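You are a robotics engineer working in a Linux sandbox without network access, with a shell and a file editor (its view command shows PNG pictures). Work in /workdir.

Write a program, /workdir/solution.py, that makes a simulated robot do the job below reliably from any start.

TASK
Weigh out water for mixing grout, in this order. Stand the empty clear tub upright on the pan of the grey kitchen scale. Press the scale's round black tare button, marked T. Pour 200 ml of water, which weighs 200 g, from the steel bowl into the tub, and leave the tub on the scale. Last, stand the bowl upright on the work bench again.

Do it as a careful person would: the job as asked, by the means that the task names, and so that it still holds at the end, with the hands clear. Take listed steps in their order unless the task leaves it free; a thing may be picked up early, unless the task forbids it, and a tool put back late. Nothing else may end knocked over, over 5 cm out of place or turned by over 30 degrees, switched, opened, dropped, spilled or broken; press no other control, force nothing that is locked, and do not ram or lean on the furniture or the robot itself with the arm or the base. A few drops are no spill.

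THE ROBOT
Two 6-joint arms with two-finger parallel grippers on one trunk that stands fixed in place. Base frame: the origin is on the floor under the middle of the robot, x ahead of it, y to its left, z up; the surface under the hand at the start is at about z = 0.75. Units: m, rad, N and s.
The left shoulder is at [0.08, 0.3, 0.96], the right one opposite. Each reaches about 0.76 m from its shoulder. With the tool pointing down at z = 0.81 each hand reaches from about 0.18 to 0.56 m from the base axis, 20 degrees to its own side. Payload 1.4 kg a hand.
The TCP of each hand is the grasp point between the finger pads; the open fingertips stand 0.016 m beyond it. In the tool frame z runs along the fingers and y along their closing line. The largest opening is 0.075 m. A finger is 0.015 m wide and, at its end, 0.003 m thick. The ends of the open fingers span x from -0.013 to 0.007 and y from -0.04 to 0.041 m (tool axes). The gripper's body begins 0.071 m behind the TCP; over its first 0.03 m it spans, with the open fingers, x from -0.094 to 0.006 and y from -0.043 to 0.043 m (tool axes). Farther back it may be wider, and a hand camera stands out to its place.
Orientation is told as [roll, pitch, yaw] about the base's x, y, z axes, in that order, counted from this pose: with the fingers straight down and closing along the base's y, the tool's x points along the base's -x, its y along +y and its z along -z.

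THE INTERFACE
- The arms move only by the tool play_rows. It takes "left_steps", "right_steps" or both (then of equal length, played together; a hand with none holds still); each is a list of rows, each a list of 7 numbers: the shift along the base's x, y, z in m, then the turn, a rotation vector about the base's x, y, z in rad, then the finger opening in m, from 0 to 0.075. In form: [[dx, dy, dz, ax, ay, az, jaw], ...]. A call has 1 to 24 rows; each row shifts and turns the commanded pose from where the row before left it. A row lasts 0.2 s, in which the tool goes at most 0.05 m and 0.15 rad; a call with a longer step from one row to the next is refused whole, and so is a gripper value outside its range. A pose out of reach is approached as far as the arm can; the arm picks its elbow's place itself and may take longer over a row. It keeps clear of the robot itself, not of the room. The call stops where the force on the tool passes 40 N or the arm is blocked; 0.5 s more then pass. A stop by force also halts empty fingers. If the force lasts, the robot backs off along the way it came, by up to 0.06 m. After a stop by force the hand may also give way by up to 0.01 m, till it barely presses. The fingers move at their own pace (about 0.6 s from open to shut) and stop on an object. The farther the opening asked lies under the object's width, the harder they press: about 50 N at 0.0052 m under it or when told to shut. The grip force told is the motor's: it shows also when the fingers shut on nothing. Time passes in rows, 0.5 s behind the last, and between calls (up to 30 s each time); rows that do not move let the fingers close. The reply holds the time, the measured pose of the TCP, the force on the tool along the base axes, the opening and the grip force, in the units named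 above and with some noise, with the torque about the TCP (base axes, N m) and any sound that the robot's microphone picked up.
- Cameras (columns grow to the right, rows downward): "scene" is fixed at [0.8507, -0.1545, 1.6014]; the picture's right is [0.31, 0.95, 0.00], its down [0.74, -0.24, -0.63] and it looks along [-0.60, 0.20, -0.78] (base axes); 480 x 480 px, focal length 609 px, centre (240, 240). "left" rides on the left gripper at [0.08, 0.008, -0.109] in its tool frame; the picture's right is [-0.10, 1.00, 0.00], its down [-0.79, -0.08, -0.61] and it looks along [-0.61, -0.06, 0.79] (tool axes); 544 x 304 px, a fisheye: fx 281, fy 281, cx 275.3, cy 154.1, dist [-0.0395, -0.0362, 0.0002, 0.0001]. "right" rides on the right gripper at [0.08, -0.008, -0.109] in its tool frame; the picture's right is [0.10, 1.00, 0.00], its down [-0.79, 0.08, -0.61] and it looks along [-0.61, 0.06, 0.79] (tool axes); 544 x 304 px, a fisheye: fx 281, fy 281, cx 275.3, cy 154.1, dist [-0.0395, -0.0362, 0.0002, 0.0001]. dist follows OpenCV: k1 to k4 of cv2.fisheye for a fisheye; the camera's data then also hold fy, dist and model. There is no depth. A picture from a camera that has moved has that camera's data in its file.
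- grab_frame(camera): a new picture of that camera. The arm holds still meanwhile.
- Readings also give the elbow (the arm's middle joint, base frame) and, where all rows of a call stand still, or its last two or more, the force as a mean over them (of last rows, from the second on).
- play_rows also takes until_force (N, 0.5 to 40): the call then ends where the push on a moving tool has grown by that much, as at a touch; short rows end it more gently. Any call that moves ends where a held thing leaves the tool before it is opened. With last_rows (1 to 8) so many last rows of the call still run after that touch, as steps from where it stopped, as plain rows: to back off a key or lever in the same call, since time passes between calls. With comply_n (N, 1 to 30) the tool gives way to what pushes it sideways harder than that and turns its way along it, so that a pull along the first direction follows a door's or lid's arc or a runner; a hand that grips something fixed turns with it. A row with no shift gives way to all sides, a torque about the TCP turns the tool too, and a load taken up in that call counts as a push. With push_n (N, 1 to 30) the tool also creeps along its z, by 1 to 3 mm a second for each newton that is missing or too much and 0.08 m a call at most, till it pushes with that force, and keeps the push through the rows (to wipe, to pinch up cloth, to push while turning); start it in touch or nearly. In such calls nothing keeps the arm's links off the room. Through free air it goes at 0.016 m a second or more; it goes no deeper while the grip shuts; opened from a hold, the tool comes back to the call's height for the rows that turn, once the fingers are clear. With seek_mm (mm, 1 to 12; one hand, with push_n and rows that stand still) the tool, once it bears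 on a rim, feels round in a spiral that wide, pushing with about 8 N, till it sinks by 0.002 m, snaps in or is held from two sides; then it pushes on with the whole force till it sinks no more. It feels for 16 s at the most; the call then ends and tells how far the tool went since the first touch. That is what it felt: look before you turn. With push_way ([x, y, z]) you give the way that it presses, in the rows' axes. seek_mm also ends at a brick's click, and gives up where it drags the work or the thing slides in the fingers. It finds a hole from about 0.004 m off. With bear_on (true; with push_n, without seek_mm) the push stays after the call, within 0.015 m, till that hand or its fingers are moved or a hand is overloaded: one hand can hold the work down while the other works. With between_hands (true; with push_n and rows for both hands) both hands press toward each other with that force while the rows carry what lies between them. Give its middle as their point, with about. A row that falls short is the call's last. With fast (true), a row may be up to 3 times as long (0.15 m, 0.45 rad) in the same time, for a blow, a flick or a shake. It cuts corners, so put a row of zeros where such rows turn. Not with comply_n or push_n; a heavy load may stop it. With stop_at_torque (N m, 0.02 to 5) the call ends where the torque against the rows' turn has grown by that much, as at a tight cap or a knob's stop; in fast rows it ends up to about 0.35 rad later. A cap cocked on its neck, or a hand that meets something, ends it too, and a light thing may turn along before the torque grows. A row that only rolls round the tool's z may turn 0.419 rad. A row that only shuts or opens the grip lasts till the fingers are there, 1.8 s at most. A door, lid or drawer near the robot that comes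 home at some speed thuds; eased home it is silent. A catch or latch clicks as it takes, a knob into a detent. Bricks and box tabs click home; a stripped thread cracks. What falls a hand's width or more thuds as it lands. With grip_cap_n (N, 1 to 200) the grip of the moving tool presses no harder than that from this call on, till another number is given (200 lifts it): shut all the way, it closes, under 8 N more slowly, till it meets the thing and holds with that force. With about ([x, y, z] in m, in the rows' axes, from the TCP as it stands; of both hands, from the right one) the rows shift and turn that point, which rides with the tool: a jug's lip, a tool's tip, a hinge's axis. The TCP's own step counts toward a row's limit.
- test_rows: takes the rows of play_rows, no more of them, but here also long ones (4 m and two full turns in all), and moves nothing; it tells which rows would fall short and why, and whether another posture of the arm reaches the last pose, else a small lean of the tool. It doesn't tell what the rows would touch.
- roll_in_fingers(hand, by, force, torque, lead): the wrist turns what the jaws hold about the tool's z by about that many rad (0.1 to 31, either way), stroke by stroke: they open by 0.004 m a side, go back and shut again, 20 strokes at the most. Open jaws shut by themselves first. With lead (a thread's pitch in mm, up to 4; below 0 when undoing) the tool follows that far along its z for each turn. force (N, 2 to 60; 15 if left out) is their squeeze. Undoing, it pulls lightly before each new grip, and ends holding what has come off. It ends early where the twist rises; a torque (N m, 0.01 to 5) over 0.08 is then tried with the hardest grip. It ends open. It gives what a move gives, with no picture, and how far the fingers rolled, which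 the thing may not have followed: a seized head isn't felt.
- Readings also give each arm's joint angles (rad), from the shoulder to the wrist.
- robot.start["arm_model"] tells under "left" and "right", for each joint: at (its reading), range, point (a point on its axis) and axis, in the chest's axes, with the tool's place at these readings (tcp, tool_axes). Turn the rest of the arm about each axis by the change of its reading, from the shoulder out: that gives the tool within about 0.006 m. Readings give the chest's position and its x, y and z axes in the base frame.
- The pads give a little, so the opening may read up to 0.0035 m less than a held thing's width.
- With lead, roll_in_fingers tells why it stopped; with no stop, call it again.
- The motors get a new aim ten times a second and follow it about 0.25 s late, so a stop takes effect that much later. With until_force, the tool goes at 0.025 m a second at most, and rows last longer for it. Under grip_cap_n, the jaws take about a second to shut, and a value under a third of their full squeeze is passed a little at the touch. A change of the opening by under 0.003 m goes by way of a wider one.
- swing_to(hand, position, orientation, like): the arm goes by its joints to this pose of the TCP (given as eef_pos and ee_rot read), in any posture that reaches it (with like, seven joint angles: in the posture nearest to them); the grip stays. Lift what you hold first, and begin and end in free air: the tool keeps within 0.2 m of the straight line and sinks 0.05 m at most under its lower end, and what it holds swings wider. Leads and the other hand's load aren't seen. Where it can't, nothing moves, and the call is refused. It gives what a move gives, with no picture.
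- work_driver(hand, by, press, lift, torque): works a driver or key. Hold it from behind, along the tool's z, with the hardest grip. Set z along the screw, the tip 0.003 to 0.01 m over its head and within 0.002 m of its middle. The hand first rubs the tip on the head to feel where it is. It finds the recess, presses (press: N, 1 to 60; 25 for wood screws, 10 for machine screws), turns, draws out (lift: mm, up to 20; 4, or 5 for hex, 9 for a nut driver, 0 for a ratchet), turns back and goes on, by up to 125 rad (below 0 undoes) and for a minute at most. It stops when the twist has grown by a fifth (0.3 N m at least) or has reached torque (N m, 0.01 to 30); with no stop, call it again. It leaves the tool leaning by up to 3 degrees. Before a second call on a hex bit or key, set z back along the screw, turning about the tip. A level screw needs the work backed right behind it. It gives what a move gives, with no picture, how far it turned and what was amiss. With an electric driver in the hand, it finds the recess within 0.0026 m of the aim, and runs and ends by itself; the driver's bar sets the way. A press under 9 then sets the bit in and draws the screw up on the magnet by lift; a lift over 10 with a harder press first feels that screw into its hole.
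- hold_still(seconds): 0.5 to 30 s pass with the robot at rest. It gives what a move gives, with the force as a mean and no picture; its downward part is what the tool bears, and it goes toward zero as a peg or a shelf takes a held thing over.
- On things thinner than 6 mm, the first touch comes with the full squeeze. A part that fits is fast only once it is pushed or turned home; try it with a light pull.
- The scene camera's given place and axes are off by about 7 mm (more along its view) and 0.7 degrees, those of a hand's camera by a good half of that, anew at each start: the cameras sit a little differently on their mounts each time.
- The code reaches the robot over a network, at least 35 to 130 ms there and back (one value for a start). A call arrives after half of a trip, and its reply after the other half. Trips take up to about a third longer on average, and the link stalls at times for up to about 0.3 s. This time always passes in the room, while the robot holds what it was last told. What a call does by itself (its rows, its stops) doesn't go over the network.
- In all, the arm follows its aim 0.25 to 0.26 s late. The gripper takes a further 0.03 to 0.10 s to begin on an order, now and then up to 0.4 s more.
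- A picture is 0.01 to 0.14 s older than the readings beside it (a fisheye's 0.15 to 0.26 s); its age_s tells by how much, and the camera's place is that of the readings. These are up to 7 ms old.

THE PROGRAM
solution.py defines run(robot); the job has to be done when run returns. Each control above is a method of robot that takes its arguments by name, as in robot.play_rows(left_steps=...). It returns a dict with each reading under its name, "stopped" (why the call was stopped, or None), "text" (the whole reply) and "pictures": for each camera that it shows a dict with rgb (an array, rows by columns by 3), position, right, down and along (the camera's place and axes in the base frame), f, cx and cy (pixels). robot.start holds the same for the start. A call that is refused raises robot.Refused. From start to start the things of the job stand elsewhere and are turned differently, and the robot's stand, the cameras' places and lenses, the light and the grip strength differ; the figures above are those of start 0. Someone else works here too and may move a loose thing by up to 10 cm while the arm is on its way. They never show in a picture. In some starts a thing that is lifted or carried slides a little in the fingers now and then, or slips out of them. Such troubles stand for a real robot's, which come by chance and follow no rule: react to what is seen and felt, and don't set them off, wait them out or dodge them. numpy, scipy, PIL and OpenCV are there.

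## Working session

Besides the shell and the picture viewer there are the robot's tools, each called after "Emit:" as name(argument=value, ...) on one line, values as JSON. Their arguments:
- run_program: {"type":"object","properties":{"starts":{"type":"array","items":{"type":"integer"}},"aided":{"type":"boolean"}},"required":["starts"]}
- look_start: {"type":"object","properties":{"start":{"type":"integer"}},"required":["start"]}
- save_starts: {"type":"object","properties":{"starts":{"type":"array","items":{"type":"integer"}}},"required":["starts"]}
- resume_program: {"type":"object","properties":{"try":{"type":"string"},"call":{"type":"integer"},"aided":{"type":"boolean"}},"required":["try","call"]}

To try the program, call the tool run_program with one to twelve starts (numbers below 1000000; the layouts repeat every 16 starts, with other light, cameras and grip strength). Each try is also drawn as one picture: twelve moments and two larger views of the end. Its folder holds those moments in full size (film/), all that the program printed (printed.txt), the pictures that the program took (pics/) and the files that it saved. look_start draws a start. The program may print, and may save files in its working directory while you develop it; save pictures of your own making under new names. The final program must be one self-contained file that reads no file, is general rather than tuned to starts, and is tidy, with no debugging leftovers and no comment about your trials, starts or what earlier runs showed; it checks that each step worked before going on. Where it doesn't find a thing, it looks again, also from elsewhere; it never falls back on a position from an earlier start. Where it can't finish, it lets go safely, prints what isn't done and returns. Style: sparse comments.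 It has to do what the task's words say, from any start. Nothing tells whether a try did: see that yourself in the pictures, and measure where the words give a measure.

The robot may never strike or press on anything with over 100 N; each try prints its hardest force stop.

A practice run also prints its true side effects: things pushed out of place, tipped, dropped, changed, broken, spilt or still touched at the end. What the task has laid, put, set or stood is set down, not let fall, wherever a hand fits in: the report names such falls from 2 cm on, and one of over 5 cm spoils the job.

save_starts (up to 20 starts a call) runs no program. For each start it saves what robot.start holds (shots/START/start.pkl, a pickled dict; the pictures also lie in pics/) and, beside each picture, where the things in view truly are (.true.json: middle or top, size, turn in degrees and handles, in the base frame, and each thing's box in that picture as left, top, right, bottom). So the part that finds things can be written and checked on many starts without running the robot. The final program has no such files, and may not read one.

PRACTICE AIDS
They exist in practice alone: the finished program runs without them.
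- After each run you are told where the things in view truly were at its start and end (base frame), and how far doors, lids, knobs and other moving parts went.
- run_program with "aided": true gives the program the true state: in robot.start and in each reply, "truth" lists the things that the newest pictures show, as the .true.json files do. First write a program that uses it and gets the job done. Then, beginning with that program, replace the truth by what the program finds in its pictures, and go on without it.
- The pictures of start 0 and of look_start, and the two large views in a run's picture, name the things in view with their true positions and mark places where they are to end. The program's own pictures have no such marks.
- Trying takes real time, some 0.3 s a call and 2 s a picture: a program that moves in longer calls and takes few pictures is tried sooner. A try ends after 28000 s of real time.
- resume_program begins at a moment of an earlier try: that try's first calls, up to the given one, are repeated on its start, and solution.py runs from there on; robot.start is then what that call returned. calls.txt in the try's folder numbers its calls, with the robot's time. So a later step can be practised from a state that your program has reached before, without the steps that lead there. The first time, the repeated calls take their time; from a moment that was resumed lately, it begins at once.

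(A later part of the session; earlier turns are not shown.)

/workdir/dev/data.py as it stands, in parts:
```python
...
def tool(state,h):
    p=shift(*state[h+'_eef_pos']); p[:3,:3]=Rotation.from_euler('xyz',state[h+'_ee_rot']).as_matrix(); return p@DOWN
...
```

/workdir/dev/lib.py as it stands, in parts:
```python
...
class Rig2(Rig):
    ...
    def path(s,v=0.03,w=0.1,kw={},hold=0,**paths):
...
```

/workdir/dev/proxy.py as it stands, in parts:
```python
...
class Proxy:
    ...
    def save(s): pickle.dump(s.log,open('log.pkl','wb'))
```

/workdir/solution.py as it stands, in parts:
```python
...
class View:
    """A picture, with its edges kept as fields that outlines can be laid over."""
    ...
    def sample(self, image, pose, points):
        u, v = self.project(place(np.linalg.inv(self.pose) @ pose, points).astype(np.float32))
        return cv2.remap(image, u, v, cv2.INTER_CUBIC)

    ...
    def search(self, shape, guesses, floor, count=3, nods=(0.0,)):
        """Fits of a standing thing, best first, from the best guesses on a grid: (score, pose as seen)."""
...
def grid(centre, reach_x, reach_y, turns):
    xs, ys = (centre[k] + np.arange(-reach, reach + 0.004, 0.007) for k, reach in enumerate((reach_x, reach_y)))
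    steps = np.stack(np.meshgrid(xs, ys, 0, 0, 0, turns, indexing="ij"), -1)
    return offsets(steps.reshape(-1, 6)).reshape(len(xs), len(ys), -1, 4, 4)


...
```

Emit:
run_program(starts=[1000,1001,1002,1003,1004,1005,1006,1007,1008,1009,1010,1011])

```text
start 1000: the program ran to its end; ended at 187 s after 135 calls; force stops 0; side effects: none; picture: runs/031_start1000/film.png
truly, at the start (base frame, m): reject tub middle [0.309, 0.18, 0.808], turned 90.0 degrees; kitchen scale pan top [0.438, -0.02, 0.768], turned -90.0 degrees; kitchen scale tare button middle [0.334, -0.075, 0.769], slid to -0.0 (shut 0.0, open 0.002); water bowl middle [0.367, -0.269, 0.795], turned -28.0 degrees; work bench top [0.598, 0.187, 0.75], turned -90.0 degrees; sponge middle [0.565, -0.375, 0.766]; mosaic sample board middle [0.595, -0.205, 0.756], turned -90.0 degrees; marble chip middle [0.515, -0.1, 0.752], turned 120.0 degrees; red cover mould middle [0.668, 0.285, 0.754], turned -90.0 degrees; kitchen scale middle [0.42, -0.02, 0.759], turned -90.0 degrees; marble chip middle [0.725, -0.235, 0.752], turned -20.0 degrees; marble tile middle [0.637, 0.539, 0.756], turned 97.0 degrees; marble tile middle [0.631, 0.59, 0.756], turned 7.0 degrees; marble tile middle [0.688, 0.545, 0.756], turned 97.0 degrees; marble tile middle [0.625, 0.641, 0.756], turned -83.0 degrees; marble tile middle [0.681, 0.596, 0.756], turned 97.0 degrees
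truly, at the end (base frame, m): reject tub middle [0.437, -0.021, 0.826], turned 88.0 degrees; kitchen scale pan top [0.438, -0.02, 0.768], turned -90.0 degrees; kitchen scale tare button middle [0.334, -0.075, 0.769], slid to -0.0 (shut 0.0, open 0.002); water bowl middle [0.389, -0.279, 0.795], turned -23.0 degrees; work bench top [0.598, 0.187, 0.75], turned -90.0 degrees; kitchen scale middle [0.42, -0.02, 0.759], turned -90.0 degrees; sponge middle [0.565, -0.375, 0.766]; mosaic sample board middle [0.595, -0.205, 0.756], turned -90.0 degrees; red cover mould middle [0.668, 0.285, 0.754], turned -90.0 degrees
truly, parts that move: kitchen scale tare button slides from 0 (shut) to 2 (open) mm: -0 at the start, -0 to 1.5 on the way, -0 at the end
The scale shows 202 g.

start 1001: the program ran to its end; ended at 208 s after 148 calls; force stops 0; side effects: none; picture: runs/031_start1001/film.png
truly, at the start (base frame, m): reject tub middle [0.332, 0.146, 0.808], turned 161.0 degrees; kitchen scale pan top [0.438, -0.07, 0.768], turned -90.0 degrees; kitchen scale tare button middle [0.334, -0.125, 0.769], slid to -0.0 (shut 0.0, open 0.002); water bowl middle [0.364, -0.355, 0.795], turned -26.0 degrees; work bench top [0.598, 0.137, 0.75], turned -90.0 degrees; mosaic sample board middle [0.595, -0.255, 0.756], turned -90.0 degrees; sponge middle [0.565, -0.425, 0.766]; kitchen scale middle [0.42, -0.07, 0.759], turned -90.0 degrees; red cover mould middle [0.668, 0.235, 0.754], turned -90.0 degrees; marble tile middle [0.637, 0.489, 0.756], turned 97.0 degrees; marble tile middle [0.631, 0.54, 0.756], turned 7.0 degrees; marble tile middle [0.688, 0.495, 0.756], turned 97.0 degrees; marble tile middle [0.625, 0.591, 0.756], turned -83.0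 degrees; marble tile middle [0.681, 0.546, 0.756], turned 97.0 degrees; marble chip middle [0.74, -0.105, 0.752], turned -90.0 degrees; marble tile middle [0.739, 0.501, 0.756], turned 7.0 degrees
truly, at the end (base frame, m): reject tub middle [0.433, -0.068, 0.826], turned 178.0 degrees; kitchen scale pan top [0.438, -0.07, 0.768], turned -90.0 degrees; kitchen scale tare button middle [0.334, -0.125, 0.769], slid to -0.0 (shut 0.0, open 0.002); water bowl middle [0.389, -0.321, 0.795], turned -35.0 degrees; work bench top [0.598, 0.137, 0.75], turned -90.0 degrees; kitchen scale middle [0.42, -0.07, 0.759], turned -90.0 degrees; sponge middle [0.565, -0.425, 0.766]; mosaic sample board middle [0.595, -0.255, 0.756], turned -90.0 degrees; red cover mould middle [0.668, 0.235, 0.754], turned -90.0 degrees
truly, parts that move: kitchen scale tare button slides from 0 (shut) to 2 (open) mm: -0 at the start, -0 to 1.5 on the way, -0 at the end
The scale shows 201 g.

start 1002: the program ran to its end; ended at 213 s after 144 calls; force stops 0; side effects: none; picture: runs/031_start1002/film.png
truly, at the start (base frame, m): reject tub middle [0.407, 0.198, 0.808], turned -170.0 degrees; kitchen scale pan top [0.488, -0.02, 0.768], turned -90.0 degrees; kitchen scale tare button middle [0.384, -0.075, 0.769], slid to -0.0 (shut 0.0, open 0.002); water bowl middle [0.405, -0.262, 0.795], turned -106.0 degrees; work bench top [0.648, 0.187, 0.75], turned -90.0 degrees; sponge middle [0.615, -0.375, 0.766]; mosaic sample board middle [0.645, -0.205, 0.756], turned -90.0 degrees; kitchen scale middle [0.47, -0.02, 0.759], turned -90.0 degrees; red cover mould middle [0.718, 0.285, 0.754], turned -90.0 degrees; marble tile middle [0.687, 0.539, 0.756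], turned 97.0 degrees; marble tile middle [0.681, 0.59, 0.756], turned 7.0 degrees; marble tile middle [0.738, 0.545, 0.756], turned 97.0 degrees
truly, at the end (base frame, m): reject tub middle [0.485, -0.019, 0.826], turned -180.0 degrees; kitchen scale pan top [0.488, -0.02, 0.768], turned -90.0 degrees; kitchen scale tare button middle [0.384, -0.075, 0.769], slid to -0.0 (shut 0.0, open 0.002); water bowl middle [0.383, -0.272, 0.795], turned -114.0 degrees; work bench top [0.648, 0.187, 0.75], turned -90.0 degrees; kitchen scale middle [0.47, -0.02, 0.759], turned -90.0 degrees; sponge middle [0.615, -0.375, 0.766]; mosaic sample board middle [0.645, -0.205, 0.756], turned -90.0 degrees; red cover mould middle [0.718, 0.285, 0.754], turned -90.0 degrees
truly, parts that move: kitchen scale tare button slides from 0 (shut) to 2 (open) mm: -0 at the start, -0 to 1.5 on the way, -0 at the end
The scale shows 199 g.

start 1003: the program ran to its end; ended at 205 s after 157 calls; force stops 0; side effects: none; picture: runs/031_start1003/film.png
truly, at the start (base frame, m): reject tub middle [0.363, 0.233, 0.808], turned 49.0 degrees; kitchen scale pan top [0.438, -0.02, 0.768], turned -90.0 degrees; kitchen scale tare button middle [0.334, -0.075, 0.769], slid to -0.0 (shut 0.0, open 0.002); water bowl middle [0.379, -0.296, 0.795], turned 173.0 degrees; work bench top [0.598, 0.187, 0.75], turned -90.0 degrees; sponge middle [0.565, -0.375, 0.766]; mosaic sample board middle [0.595, -0.205, 0.756], turned -90.0 degrees; marble chip middle [0.515, -0.1, 0.752], turned 120.0 degrees; red cover mould middle [0.668, 0.285, 0.754], turned -90.0 degrees; kitchen scale middle [0.42, -0.02, 0.759], turned -90.0 degrees; marble tile middle [0.637, 0.539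, 0.756], turned 97.0 degrees; marble tile middle [0.631, 0.59, 0.756], turned 7.0 degrees; marble tile middle [0.688, 0.545, 0.756], turned 97.0 degrees; marble tile middle [0.625, 0.641, 0.756], turned -83.0 degrees; marble tile middle [0.681, 0.596, 0.756], turned 97.0 degrees; marble tile middle [0.739, 0.551, 0.756], turned 7.0 degrees
truly, at the end (base frame, m): reject tub middle [0.443, -0.019, 0.826], turned 90.0 degrees; kitchen scale pan top [0.438, -0.02, 0.768], turned -90.0 degrees; kitchen scale tare button middle [0.334, -0.075, 0.769], slid to -0.0 (shut 0.0, open 0.002); water bowl middle [0.384, -0.27, 0.795], turned 175.0 degrees; work bench top [0.598, 0.187, 0.75], turned -90.0 degrees; kitchen scale middle [0.42, -0.02, 0.759], turned -90.0 degrees; sponge middle [0.565, -0.375, 0.766]; mosaic sample board middle [0.595, -0.205, 0.756], turned -90.0 degrees; red cover mould middle [0.668, 0.285, 0.754], turned -90.0 degrees
truly, parts that move: kitchen scale tare button slides from 0 (shut) to 2 (open) mm: -0 at the start, -0 to 1.6 on the way, -0 at the end
The scale shows 200 g.

start 1004: the program ran to its end; ended at 203 s after 153 calls; force stops 0; side effects: none; picture: runs/031_start1004/film.png
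truly, at the start (base frame, m): reject tub middle [0.338, 0.21, 0.808], turned -86.0 degrees; kitchen scale pan top [0.438, -0.07, 0.768], turned -90.0 degrees; kitchen scale tare button middle [0.334, -0.125, 0.769], slid to -0.0 (shut 0.0, open 0.002); water bowl middle [0.317, -0.377, 0.795], turned -91.0 degrees; work bench top [0.598, 0.137, 0.75], turned -90.0 degrees; sponge middle [0.565, -0.425, 0.766]; mosaic sample board middle [0.595, -0.255, 0.756], turned -90.0 degrees; kitchen scale middle [0.42, -0.07, 0.759], turned -90.0 degrees; red cover mould middle [0.668, 0.235, 0.754], turned -90.0 degrees; marble tile middle [0.637, 0.489, 0.756], turned 97.0 degrees; marble tile middle [0.631, 0.54, 0.756], turned 7.0 degrees; marble tile middle [0.688, 0.495, 0.756], turned 97.0 degrees; marble tile middle [0.625, 0.591, 0.756], turned -83.0 degrees; marble tile middle [0.681, 0.546, 0.756], turned 97.0 degrees; marble chip middle [0.74, -0.105, 0.752], turned -90.0 degrees; marble tile middle [0.739, 0.501, 0.756], turned 7.0 degrees
truly, at the end (base frame, m): reject tub middle [0.438, -0.07, 0.826], turned -91.0 degrees; kitchen scale pan top [0.438, -0.07, 0.768], turned -90.0 degrees; kitchen scale tare button middle [0.334, -0.125, 0.769], slid to -0.0 (shut 0.0, open 0.002); water bowl middle [0.374, -0.311, 0.795], turned -97.0 degrees; work bench top [0.598, 0.137, 0.75], turned -90.0 degrees; kitchen scale middle [0.42, -0.07, 0.759], turned -90.0 degrees; sponge middle [0.565, -0.425, 0.766]; mosaic sample board middle [0.595, -0.255, 0.756], turned -90.0 degrees; red cover mould middle [0.668, 0.235, 0.754], turned -90.0 degrees
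truly, parts that move: kitchen scale tare button slides from 0 (shut) to 2 (open) mm: -0 at the start, -0 to 1.5 on the way, -0 at the end
The scale shows 200 g.

start 1005: the program ran to its end; ended at 205 s after 151 calls; force stops 0; side effects: none; picture: runs/031_start1005/film.png
truly, at the start (base frame, m): reject tub middle [0.353, 0.166, 0.808], turned 106.0 degrees; kitchen scale pan top [0.438, -0.07, 0.768], turned -90.0 degrees; kitchen scale tare button middle [0.334, -0.125, 0.769], slid to -0.0 (shut 0.0, open 0.002); water bowl middle [0.336, -0.299, 0.795], turned -6.0 degrees; work bench top [0.598, 0.137, 0.75], turned -90.0 degrees; mosaic sample board middle [0.595, -0.255, 0.756], turned -90.0 degrees; sponge middle [0.565, -0.425, 0.766]; kitchen scale middle [0.42, -0.07, 0.759], turned -90.0 degrees; red cover mould middle [0.668, 0.235, 0.754], turned -90.0 degrees; marble tile middle [0.637, 0.489, 0.756], turned 97.0 degrees; marble tile middle [0.631, 0.54, 0.756], turned 7.0 degrees; marble tile middle [0.688, 0.495, 0.756], turned 97.0 degrees; marble tile middle [0.625, 0.591, 0.756], turned -83.0 degrees; marble tile middle [0.681, 0.546, 0.756], turned 97.0 degrees; marble tile middle [0.739, 0.501, 0.756], turned 7.0 degrees; marble tile middle [0.618, 0.641, 0.756], turned 7.0 degrees
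truly, at the end (base frame, m): reject tub middle [0.437, -0.071, 0.826], turned 89.0 degrees; kitchen scale pan top [0.438, -0.07, 0.768], turned -90.0 degrees; kitchen scale tare button middle [0.334, -0.125, 0.769], slid to -0.0 (shut 0.0, open 0.002); water bowl middle [0.384, -0.306, 0.795], turned -6.0 degrees; work bench top [0.598, 0.137, 0.75], turned -90.0 degrees; kitchen scale middle [0.42, -0.07, 0.759], turned -90.0 degrees; sponge middle [0.565, -0.425, 0.766]; mosaic sample board middle [0.595, -0.255, 0.756], turned -90.0 degrees; red cover mould middle [0.668, 0.235, 0.754], turned -90.0 degrees
truly, parts that move: kitchen scale tare button slides from 0 (shut) to 2 (open) mm: -0 at the start, -0 to 1.8 on the way, -0 at the end
The scale shows 200 g.

start 1006: the program ran to its end; ended at 216 s after 156 calls; force stops 0; side effects: none; picture: runs/031_start1006/film.png
truly, at the start (base frame, m): reject tub middle [0.414, 0.15, 0.808], turned -125.0 degrees; kitchen scale pan top [0.488, -0.07, 0.768], turned -90.0 degrees; kitchen scale tare button middle [0.384, -0.125, 0.769], slid to -0.0 (shut 0.0, open 0.002); water bowl middle [0.388, -0.332, 0.795], turned 81.0 degrees; work bench top [0.648, 0.137, 0.75], turned -90.0 degrees; kitchen scale middle [0.47, -0.07, 0.759], turned -90.0 degrees; sponge middle [0.615, -0.425, 0.766]; mosaic sample board middle [0.645, -0.255, 0.756], turned -90.0 degrees; red cover mould middle [0.718, 0.235, 0.754], turned -90.0 degrees; marble tile middle [0.687, 0.489, 0.756], turned 97.0 degrees; marble tile middle [0.681, 0.54, 0.756], turned 7.0 degrees; marble tile middle [0.738, 0.495, 0.756], turned 97.0 degrees; marble tile middle [0.675, 0.591, 0.756], turned -83.0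 degrees; marble tile middle [0.731, 0.546, 0.756], turned 97.0 degrees
truly, at the end (base frame, m): reject tub middle [0.486, -0.068, 0.826], turned -91.0 degrees; kitchen scale pan top [0.488, -0.07, 0.768], turned -90.0 degrees; kitchen scale tare button middle [0.384, -0.125, 0.769], slid to -0.0 (shut 0.0, open 0.002); water bowl middle [0.382, -0.317, 0.795], turned 74.0 degrees; work bench top [0.648, 0.137, 0.75], turned -90.0 degrees; kitchen scale middle [0.47, -0.07, 0.759], turned -90.0 degrees; sponge middle [0.615, -0.425, 0.766]; red cover mould middle [0.718, 0.235, 0.754], turned -90.0 degrees; mosaic sample board middle [0.645, -0.255, 0.756], turned -90.0 degrees
truly, parts that move: kitchen scale tare button slides from 0 (shut) to 2 (open) mm: -0 at the start, -0 to 1.1 on the way, -0 at the end
The scale shows 198 g.

start 1007: the program ran to its end; ended at 210 s after 148 calls; force stops 0; side effects: none; picture: runs/031_start1007/film.png
truly, at the start (base frame, m): reject tub middle [0.352, 0.193, 0.808], turned -86.0 degrees; kitchen scale pan top [0.438, -0.02, 0.768], turned -90.0 degrees; kitchen scale tare button middle [0.334, -0.075, 0.769], slid to -0.0 (shut 0.0, open 0.002); water bowl middle [0.338, -0.282, 0.795], turned -106.0 degrees; work bench top [0.598, 0.187, 0.75], turned -90.0 degrees; sponge middle [0.565, -0.375, 0.766]; mosaic sample board middle [0.595, -0.205, 0.756], turned -90.0 degrees; marble chip middle [0.515, -0.1, 0.752], turned 120.0 degrees; red cover mould middle [0.668, 0.285, 0.754], turned -90.0 degrees; kitchen scale middle [0.42, -0.02, 0.759], turned -90.0 degrees; marble tile middle [0.637, 0.539, 0.756], turned 97.0 degrees; marble tile middle [0.631, 0.59, 0.756],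 turned 7.0 degrees; marble tile middle [0.688, 0.545, 0.756], turned 97.0 degrees; marble tile middle [0.625, 0.641, 0.756], turned -83.0 degrees; marble tile middle [0.681, 0.596, 0.756], turned 97.0 degrees; marble chip middle [0.74, -0.055, 0.752], turned -90.0 degrees
truly, at the end (base frame, m): reject tub middle [0.435, -0.019, 0.826], turned -92.0 degrees; kitchen scale pan top [0.438, -0.02, 0.768], turned -90.0 degrees; kitchen scale tare button middle [0.334, -0.075, 0.769], slid to -0.0 (shut 0.0, open 0.002); water bowl middle [0.374, -0.264, 0.795], turned -105.0 degrees; work bench top [0.598, 0.187, 0.75], turned -90.0 degrees; kitchen scale middle [0.42, -0.02, 0.759], turned -90.0 degrees; sponge middle [0.565, -0.375, 0.766]; mosaic sample board middle [0.595, -0.205, 0.756], turned -90.0 degrees; red cover mould middle [0.668, 0.285, 0.754], turned -90.0 degrees
truly, parts that move: kitchen scale tare button slides from 0 (shut) to 2 (open) mm: -0 at the start, -0 to 1.7 on the way, -0 at the end
The scale shows 199 g.

start 1008: the program ran to its end; ended at 212 s after 148 calls; force stops 0; side effects: none; picture: runs/031_start1008/film.png
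truly, at the start (base frame, m): reject tub middle [0.35, 0.26, 0.808], turned 41.0 degrees; kitchen scale pan top [0.438, -0.07, 0.768], turned -90.0 degrees; kitchen scale tare button middle [0.334, -0.125, 0.769], slid to -0.0 (shut 0.0, open 0.002); water bowl middle [0.333, -0.281, 0.795], turned 82.0 degrees; work bench top [0.598, 0.137, 0.75], turned -90.0 degrees; mosaic sample board middle [0.595, -0.255, 0.756], turned -90.0 degrees; sponge middle [0.565, -0.425, 0.766]; kitchen scale middle [0.42, -0.07, 0.759], turned -90.0 degrees; red cover mould middle [0.668, 0.235, 0.754], turned -90.0 degrees; marble tile middle [0.637, 0.489, 0.756], turned 97.0 degrees; marble chip middle [0.725, -0.285, 0.752], turned -20.0 degrees; marble tile middle [0.631, 0.54, 0.756], turned 7.0 degrees; marble tile middle [0.688, 0.495, 0.756], turned 97.0 degrees; marble tile middle [0.625, 0.591, 0.756], turned -83.0 degrees; marble tile middle [0.681, 0.546, 0.756], turned 97.0 degrees; marble tile middle [0.739, 0.501, 0.756], turned 7.0 degrees
truly, at the end (base frame, m): reject tub middle [0.432, -0.067, 0.826], turned 90.0 degrees; kitchen scale pan top [0.438, -0.07, 0.768], turned -90.0 degrees; kitchen scale tare button middle [0.334, -0.125, 0.769], slid to -0.0 (shut 0.0, open 0.002); water bowl middle [0.389, -0.299, 0.795], turned 74.0 degrees; work bench top [0.598, 0.137, 0.75], turned -90.0 degrees; kitchen scale middle [0.42, -0.07, 0.759], turned -90.0 degrees; sponge middle [0.565, -0.425, 0.766]; mosaic sample board middle [0.595, -0.255, 0.756], turned -90.0 degrees; red cover mould middle [0.668, 0.235, 0.754], turned -90.0 degrees
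truly, parts that move: kitchen scale tare button slides from 0 (shut) to 2 (open) mm: -0 at the start, -0 to 1.5 on the way, -0 at the end
The scale shows 199 g.

start 1009: the program ran to its end; ended at 208 s after 156 calls; force stops 0; side effects: none; picture: runs/031_start1009/film.png
truly, at the start (base frame, m): reject tub middle [0.35, 0.229, 0.808], turned -119.0 degrees; kitchen scale pan top [0.438, -0.02, 0.768], turned -90.0 degrees; kitchen scale tare button middle [0.334, -0.075, 0.769], slid to -0.0 (shut 0.0, open 0.002); water bowl middle [0.354, -0.302, 0.795], turned -131.0 degrees; work bench top [0.598, 0.187, 0.75], turned -90.0 degrees; sponge middle [0.565, -0.375, 0.766]; mosaic sample board middle [0.595, -0.205, 0.756], turned -90.0 degrees; marble chip middle [0.515, -0.1, 0.752], turned 120.0 degrees; red cover mould middle [0.668, 0.285, 0.754], turned -90.0 degrees; kitchen scale middle [0.42, -0.02, 0.759], turned -90.0 degrees; marble chip middle [0.725, -0.235, 0.752], turned -20.0 degrees; marble tile middle [0.637, 0.539, 0.756], turned 97.0 degrees; marble tile middle [0.631, 0.59, 0.756], turned 7.0 degrees; marble tile middle [0.688, 0.545, 0.756], turned 97.0 degrees; marble tile middle [0.625, 0.641, 0.756], turned -83.0 degrees; marble tile middle [0.681, 0.596, 0.756], turned 97.0 degrees
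truly, at the end (base frame, m): reject tub middle [0.437, -0.02, 0.826], turned -90.0 degrees; kitchen scale pan top [0.438, -0.02, 0.768], turned -90.0 degrees; kitchen scale tare button middle [0.334, -0.075, 0.769], slid to -0.0 (shut 0.0, open 0.002); water bowl middle [0.381, -0.262, 0.795], turned -136.0 degrees; work bench top [0.598, 0.187, 0.75], turned -90.0 degrees; kitchen scale middle [0.42, -0.02, 0.759], turned -90.0 degrees; sponge middle [0.565, -0.375, 0.766]; mosaic sample board middle [0.595, -0.205, 0.756], turned -90.0 degrees; red cover mould middle [0.668, 0.285, 0.754], turned -90.0 degrees
truly, parts that move: kitchen scale tare button slides from 0 (shut) to 2 (open) mm: -0 at the start, -0 to 1.6 on the way, -0 at the end
The scale shows 201 g.

start 1010: the program ran to its end; ended at 206 s after 155 calls; force stops 0; side effects: none; picture: runs/031_start1010/film.png
truly, at the start (base frame, m): reject tub middle [0.357, 0.291, 0.808], turned -129.0 degrees; kitchen scale pan top [0.438, -0.02, 0.768], turned -90.0 degrees; kitchen scale tare button middle [0.334, -0.075, 0.769], slid to -0.0 (shut 0.0, open 0.002); water bowl middle [0.385, -0.295, 0.795], turned 9.0 degrees; work bench top [0.598, 0.187, 0.75], turned -90.0 degrees; sponge middle [0.565, -0.375, 0.766]; mosaic sample board middle [0.595, -0.205, 0.756], turned -90.0 degrees; marble chip middle [0.515, -0.1, 0.752], turned 120.0 degrees; red cover mould middle [0.668, 0.285, 0.754], turned -90.0 degrees; kitchen scale middle [0.42, -0.02, 0.759], turned -90.0 degrees; marble tile middle [0.637, 0.539, 0.756], turned 97.0 degrees; marble tile middle [0.631, 0.59, 0.756], turned 7.0 degrees; marble tile middle [0.688, 0.545, 0.756], turned 97.0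 degrees; marble tile middle [0.625, 0.641, 0.756], turned -83.0 degrees; marble tile middle [0.681, 0.596, 0.756], turned 97.0 degrees; marble tile middle [0.739, 0.551, 0.756], turned 7.0 degrees
truly, at the end (base frame, m): reject tub middle [0.436, -0.023, 0.826], turned -91.0 degrees; kitchen scale pan top [0.438, -0.02, 0.768], turned -90.0 degrees; kitchen scale tare button middle [0.334, -0.075, 0.769], slid to -0.0 (shut 0.0, open 0.002); water bowl middle [0.39, -0.25, 0.795], turned 4.0 degrees; work bench top [0.598, 0.187, 0.75], turned -90.0 degrees; kitchen scale middle [0.42, -0.02, 0.759], turned -90.0 degrees; sponge middle [0.565, -0.375, 0.766]; mosaic sample board middle [0.595, -0.205, 0.756], turned -90.0 degrees; red cover mould middle [0.668, 0.285, 0.754], turned -90.0 degrees
truly, parts that move: kitchen scale tare button slides from 0 (shut) to 2 (open) mm: -0 at the start, -0 to 2 on the way, -0 at the end
The scale shows 201 g.

start 1011: the program ran to its end; ended at 212 s after 148 calls; force stops 0; side effects: none; picture: runs/031_start1011/film.png
truly, at the start (base frame, m): reject tub middle [0.337, 0.205, 0.808], turned 121.0 degrees; kitchen scale pan top [0.438, -0.02, 0.768], turned -90.0 degrees; kitchen scale tare button middle [0.334, -0.075, 0.769], slid to -0.0 (shut 0.0, open 0.002); water bowl middle [0.357, -0.229, 0.795], turned 171.0 degrees; work bench top [0.598, 0.187, 0.75], turned -90.0 degrees; sponge middle [0.565, -0.375, 0.766]; mosaic sample board middle [0.595, -0.205, 0.756], turned -90.0 degrees; marble chip middle [0.515, -0.1, 0.752], turned 120.0 degrees; red cover mould middle [0.668, 0.285, 0.754], turned -90.0 degrees; kitchen scale middle [0.42, -0.02, 0.759], turned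 -90.0 degrees; marble tile middle [0.637, 0.539, 0.756], turned 97.0 degrees; marble tile middle [0.631, 0.59, 0.756], turned 7.0 degrees; marble tile middle [0.688, 0.545, 0.756], turned 97.0 degrees; marble tile middle [0.625, 0.641, 0.756], turned -83.0 degrees; marble tile middle [0.681, 0.596, 0.756], turned 97.0 degrees; marble chip middle [0.74, -0.055, 0.752], turned -90.0 degrees
truly, at the end (base frame, m): reject tub middle [0.436, -0.02, 0.826], turned 89.0 degrees; kitchen scale pan top [0.438, -0.02, 0.768], turned -90.0 degrees; kitchen scale tare button middle [0.334, -0.075, 0.769], slid to -0.0 (shut 0.0, open 0.002); water bowl middle [0.378, -0.255, 0.795], turned 170.0 degrees; work bench top [0.598, 0.187, 0.75], turned -90.0 degrees; kitchen scale middle [0.42, -0.02, 0.759], turned -90.0 degrees; sponge middle [0.565, -0.375, 0.766]; red cover mould middle [0.668, 0.285, 0.754], turned -90.0 degrees; mosaic sample board middle [0.595, -0.205, 0.756], turned -90.0 degrees
truly, parts that move: kitchen scale tare button slides from 0 (shut) to 2 (open) mm: -0 at the start, -0 to 0.8 on the way, -0 at the end
The scale shows 198 g.
```

```bash
cd /workdir/runs/031_start1011; ls; ls film; ls pics | head -80; cat printed.txt; grep -n -i "click\|thud" calls.txt | head; head -c 1500 calls.txt
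```

```text
calls.txt
film
film.png
pics
printed.txt
solution.py
00_0s.png
01_21s.png
02_38s.png
03_50s.png
04_62s.png
05_84s.png
06_99s.png
07_115s.png
08_138s.png
09_166s.png
10_199s.png
11_212s.png
000_left.json
000_left.png
000_right.json
000_right.png
000_scene.json
000_scene.png
003_scene.json
003_scene.png
004_left.json
004_left.png
005_right.json
005_right.png
009_scene.json
009_scene.png
010_right.json
010_right.png
017_scene.json
017_scene.png
018_right.json
018_right.png
021_scene.json
021_scene.png
022_right.json
022_right.png
025_scene.json
025_scene.png
026_right.json
026_right.png
037_scene.json
037_scene.png
038_left.json
038_left.png
039_right.json
039_right.png
042_right.json
042_right.png
052_scene.json
052_scene.png
053_left.json
053_left.png
054_right.json
054_right.png
059_right.json
059_right.png
075_scene.json
075_scene.png
076_left.json
076_left.png
077_right.json
077_right.png
082_left.json
082_left.png
083_right.json
083_right.png
094_scene.json
094_scene.png
101_right.json
101_right.png
102_right.json
102_right.png
104_right.json
104_right.png
106_right.json
106_right.png
108_right.json
108_right.png
110_right.json
110_right.png
112_right.json
112_right.png
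115_right.json
115_right.png
117_right.json
117_right.png
119_right.json
119_right.png
121_right.json
121_right.png
123_right.json
123_right.png
The scale shows 198 g.
1 1.4 s play_rows
2 3.5 s play_rows
3 3.6 s grab_frame
4 3.7 s grab_frame
5 3.8 s grab_frame
6 17.8 s test_rows
7 20.6 s play_rows
8 20.8 s grab_frame
9 20.9 s grab_frame
10 25.1 s test_rows
11 27.6 s play_rows
12 29.0 s play_rows
13 30.9 s play_rows
14 32.1 s play_rows
15 32.2 s grab_frame
16 32.4 s grab_frame
17 37.8 s play_rows
18 37.9 s grab_frame
19 38.0 s grab_frame
20 44.6 s play_rows
21 44.9 s grab_frame
22 45.0 s grab_frame
23 50.4 s play_rows
24 51.2 s play_rows
25 54.4 s play_rows
26 56.5 s play_rows
27 58.5 s play_rows
28 59.6 s play_rows
29 61.6 s play_rows
30 61.8 s grab_frame
31 61.9 s grab_frame
32 62.0 s grab_frame
33 73.4 s play_rows
34 73.5 s grab_frame
35 76.2 s play_rows
36 77.3 s play_rows
37 78.3 s play_rows
38 79.2 s play_rows
39 81.2 s play_rows
40 84.4 s play_rows
41 87.2 s play_rows
42 87.4 s grab_frame
43 87.5 s grab_frame
44 87.6 s grab_frame
45 90.5 s test_rows
46 92.2 s play_rows
47 93.4 s play_rows
48 93.5 s grab_frame
49 95.4 s play_rows
50 98.0 s play_rows
51 99.2 s play_rows
52 100.2 s play_rows
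53 102.0 s play_rows
54 103.5 s play_rows
55 104.9 s play_rows
56 106.1 s play_rows
57 109.3 s play_rows
58 110.6 s play_rows
59 112.8 s play_rows
60 114.8 s play_rows
61 115.0 s grab_frame
62 115.1 s grab_frame
63 115.2 s grab_frame
64 117.8 s test_rows
65 122.2 s play_rows
66 123.4 s play_rows
67 123.5 s grab_frame
68 124.1 s grab_frame
69 126.7 s play_rows
70 129.1 s play_rows
71 130.4 s play_rows
72 131.4 s play_rows
73 133.6 s play_rows
74 135.1
```

View /workdir/runs/031_start1011/film.png

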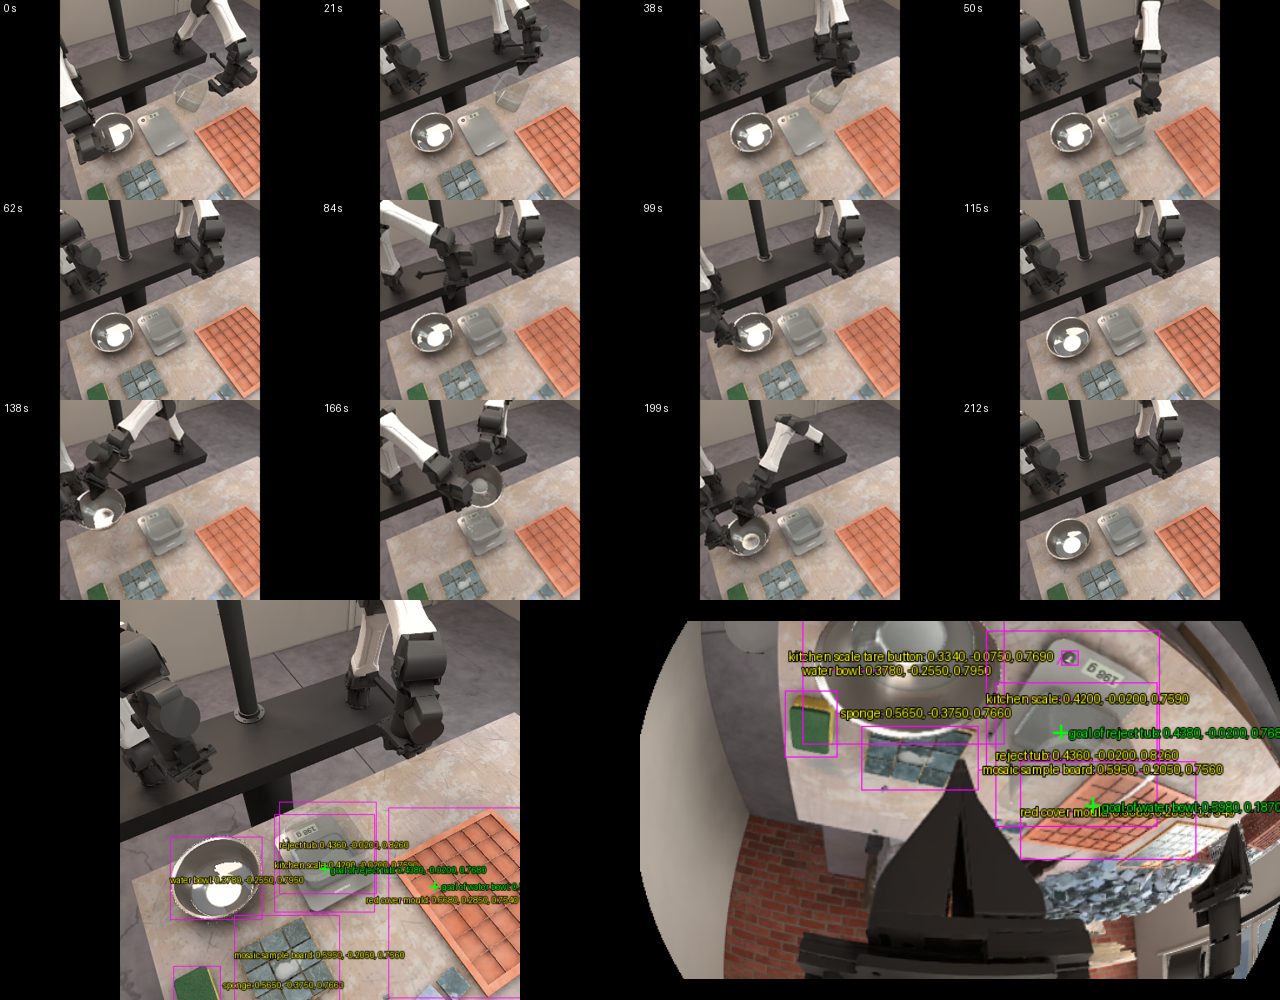

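```bash
cd /workdir/dev; cat > sheet.py <<'EOF'
import sys, glob, json, os, re
import numpy as np, cv2
from PIL import Image
sys.path.insert(0,'/workdir')
import solution as S
def load(p):
    d=json.load(open(p[:-4]+'.json')); d={k:(np.array(v) if isinstance(v,list) else v) for k,v in d.items()}
    d['rgb']=np.array(Image.open(p).convert('RGB')); return d
rows=[]
for run in sys.argv[2:]:
  for d in sorted(glob.glob('/workdir/runs/%s*'%run)):
    pics=sorted(glob.glob(d+'/pics/*.png'))
    trip=[(pics[i],pics[i+1],pics[i+2]) for i in range(len(pics)-2) if pics[i].endswith('scene.png') and pics[i+1].endswith('left.png') and pics[i+2].endswith('right.png') and int(os.path.basename(pics[i+2])[:3])-int(os.path.basename(pics[i])[:3])==2]
    pick=[trip[1],trip[2],trip[-1]]
    cells=[]
    for t in pick:
        best=None
        for p in t[1:]:
            pic=load(p); tool=np.eye(4); tool[:3,3]=pic['position']
            v=S.View(pic,tool)
            sc,pose=v.search(S.SCALE,S.grid((0.45,-0.045),0.09,0.09,np.arange(-0.3,0.31,0.1)),S.on_bench)[0]
            a,b=np.meshgrid(np.arange(-100,100)*0.0004,np.arange(-40,40)*0.0004)
            im=np.clip(v.sample(v.rgb,pose@S.DISPLAY,np.dstack([-b,-a,0*b])),0,255).astype(np.uint8)
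            cells.append(im)
        cells.append(np.zeros((80,8,3),np.uint8))
    lab=np.zeros((80,110,3),np.uint8); cv2.putText(lab,d.split('start')[-1],(2,48),0,0.7,(255,255,255),2)
    rows.append(np.hstack([lab]+cells))
Image.fromarray(np.vstack(rows)).save(sys.argv[1])
EOF
time python sheet.py /tmp/sheet031.png 031
```

```text
real	0m23.612s
user	0m24.074s
sys	0m0.455s
```

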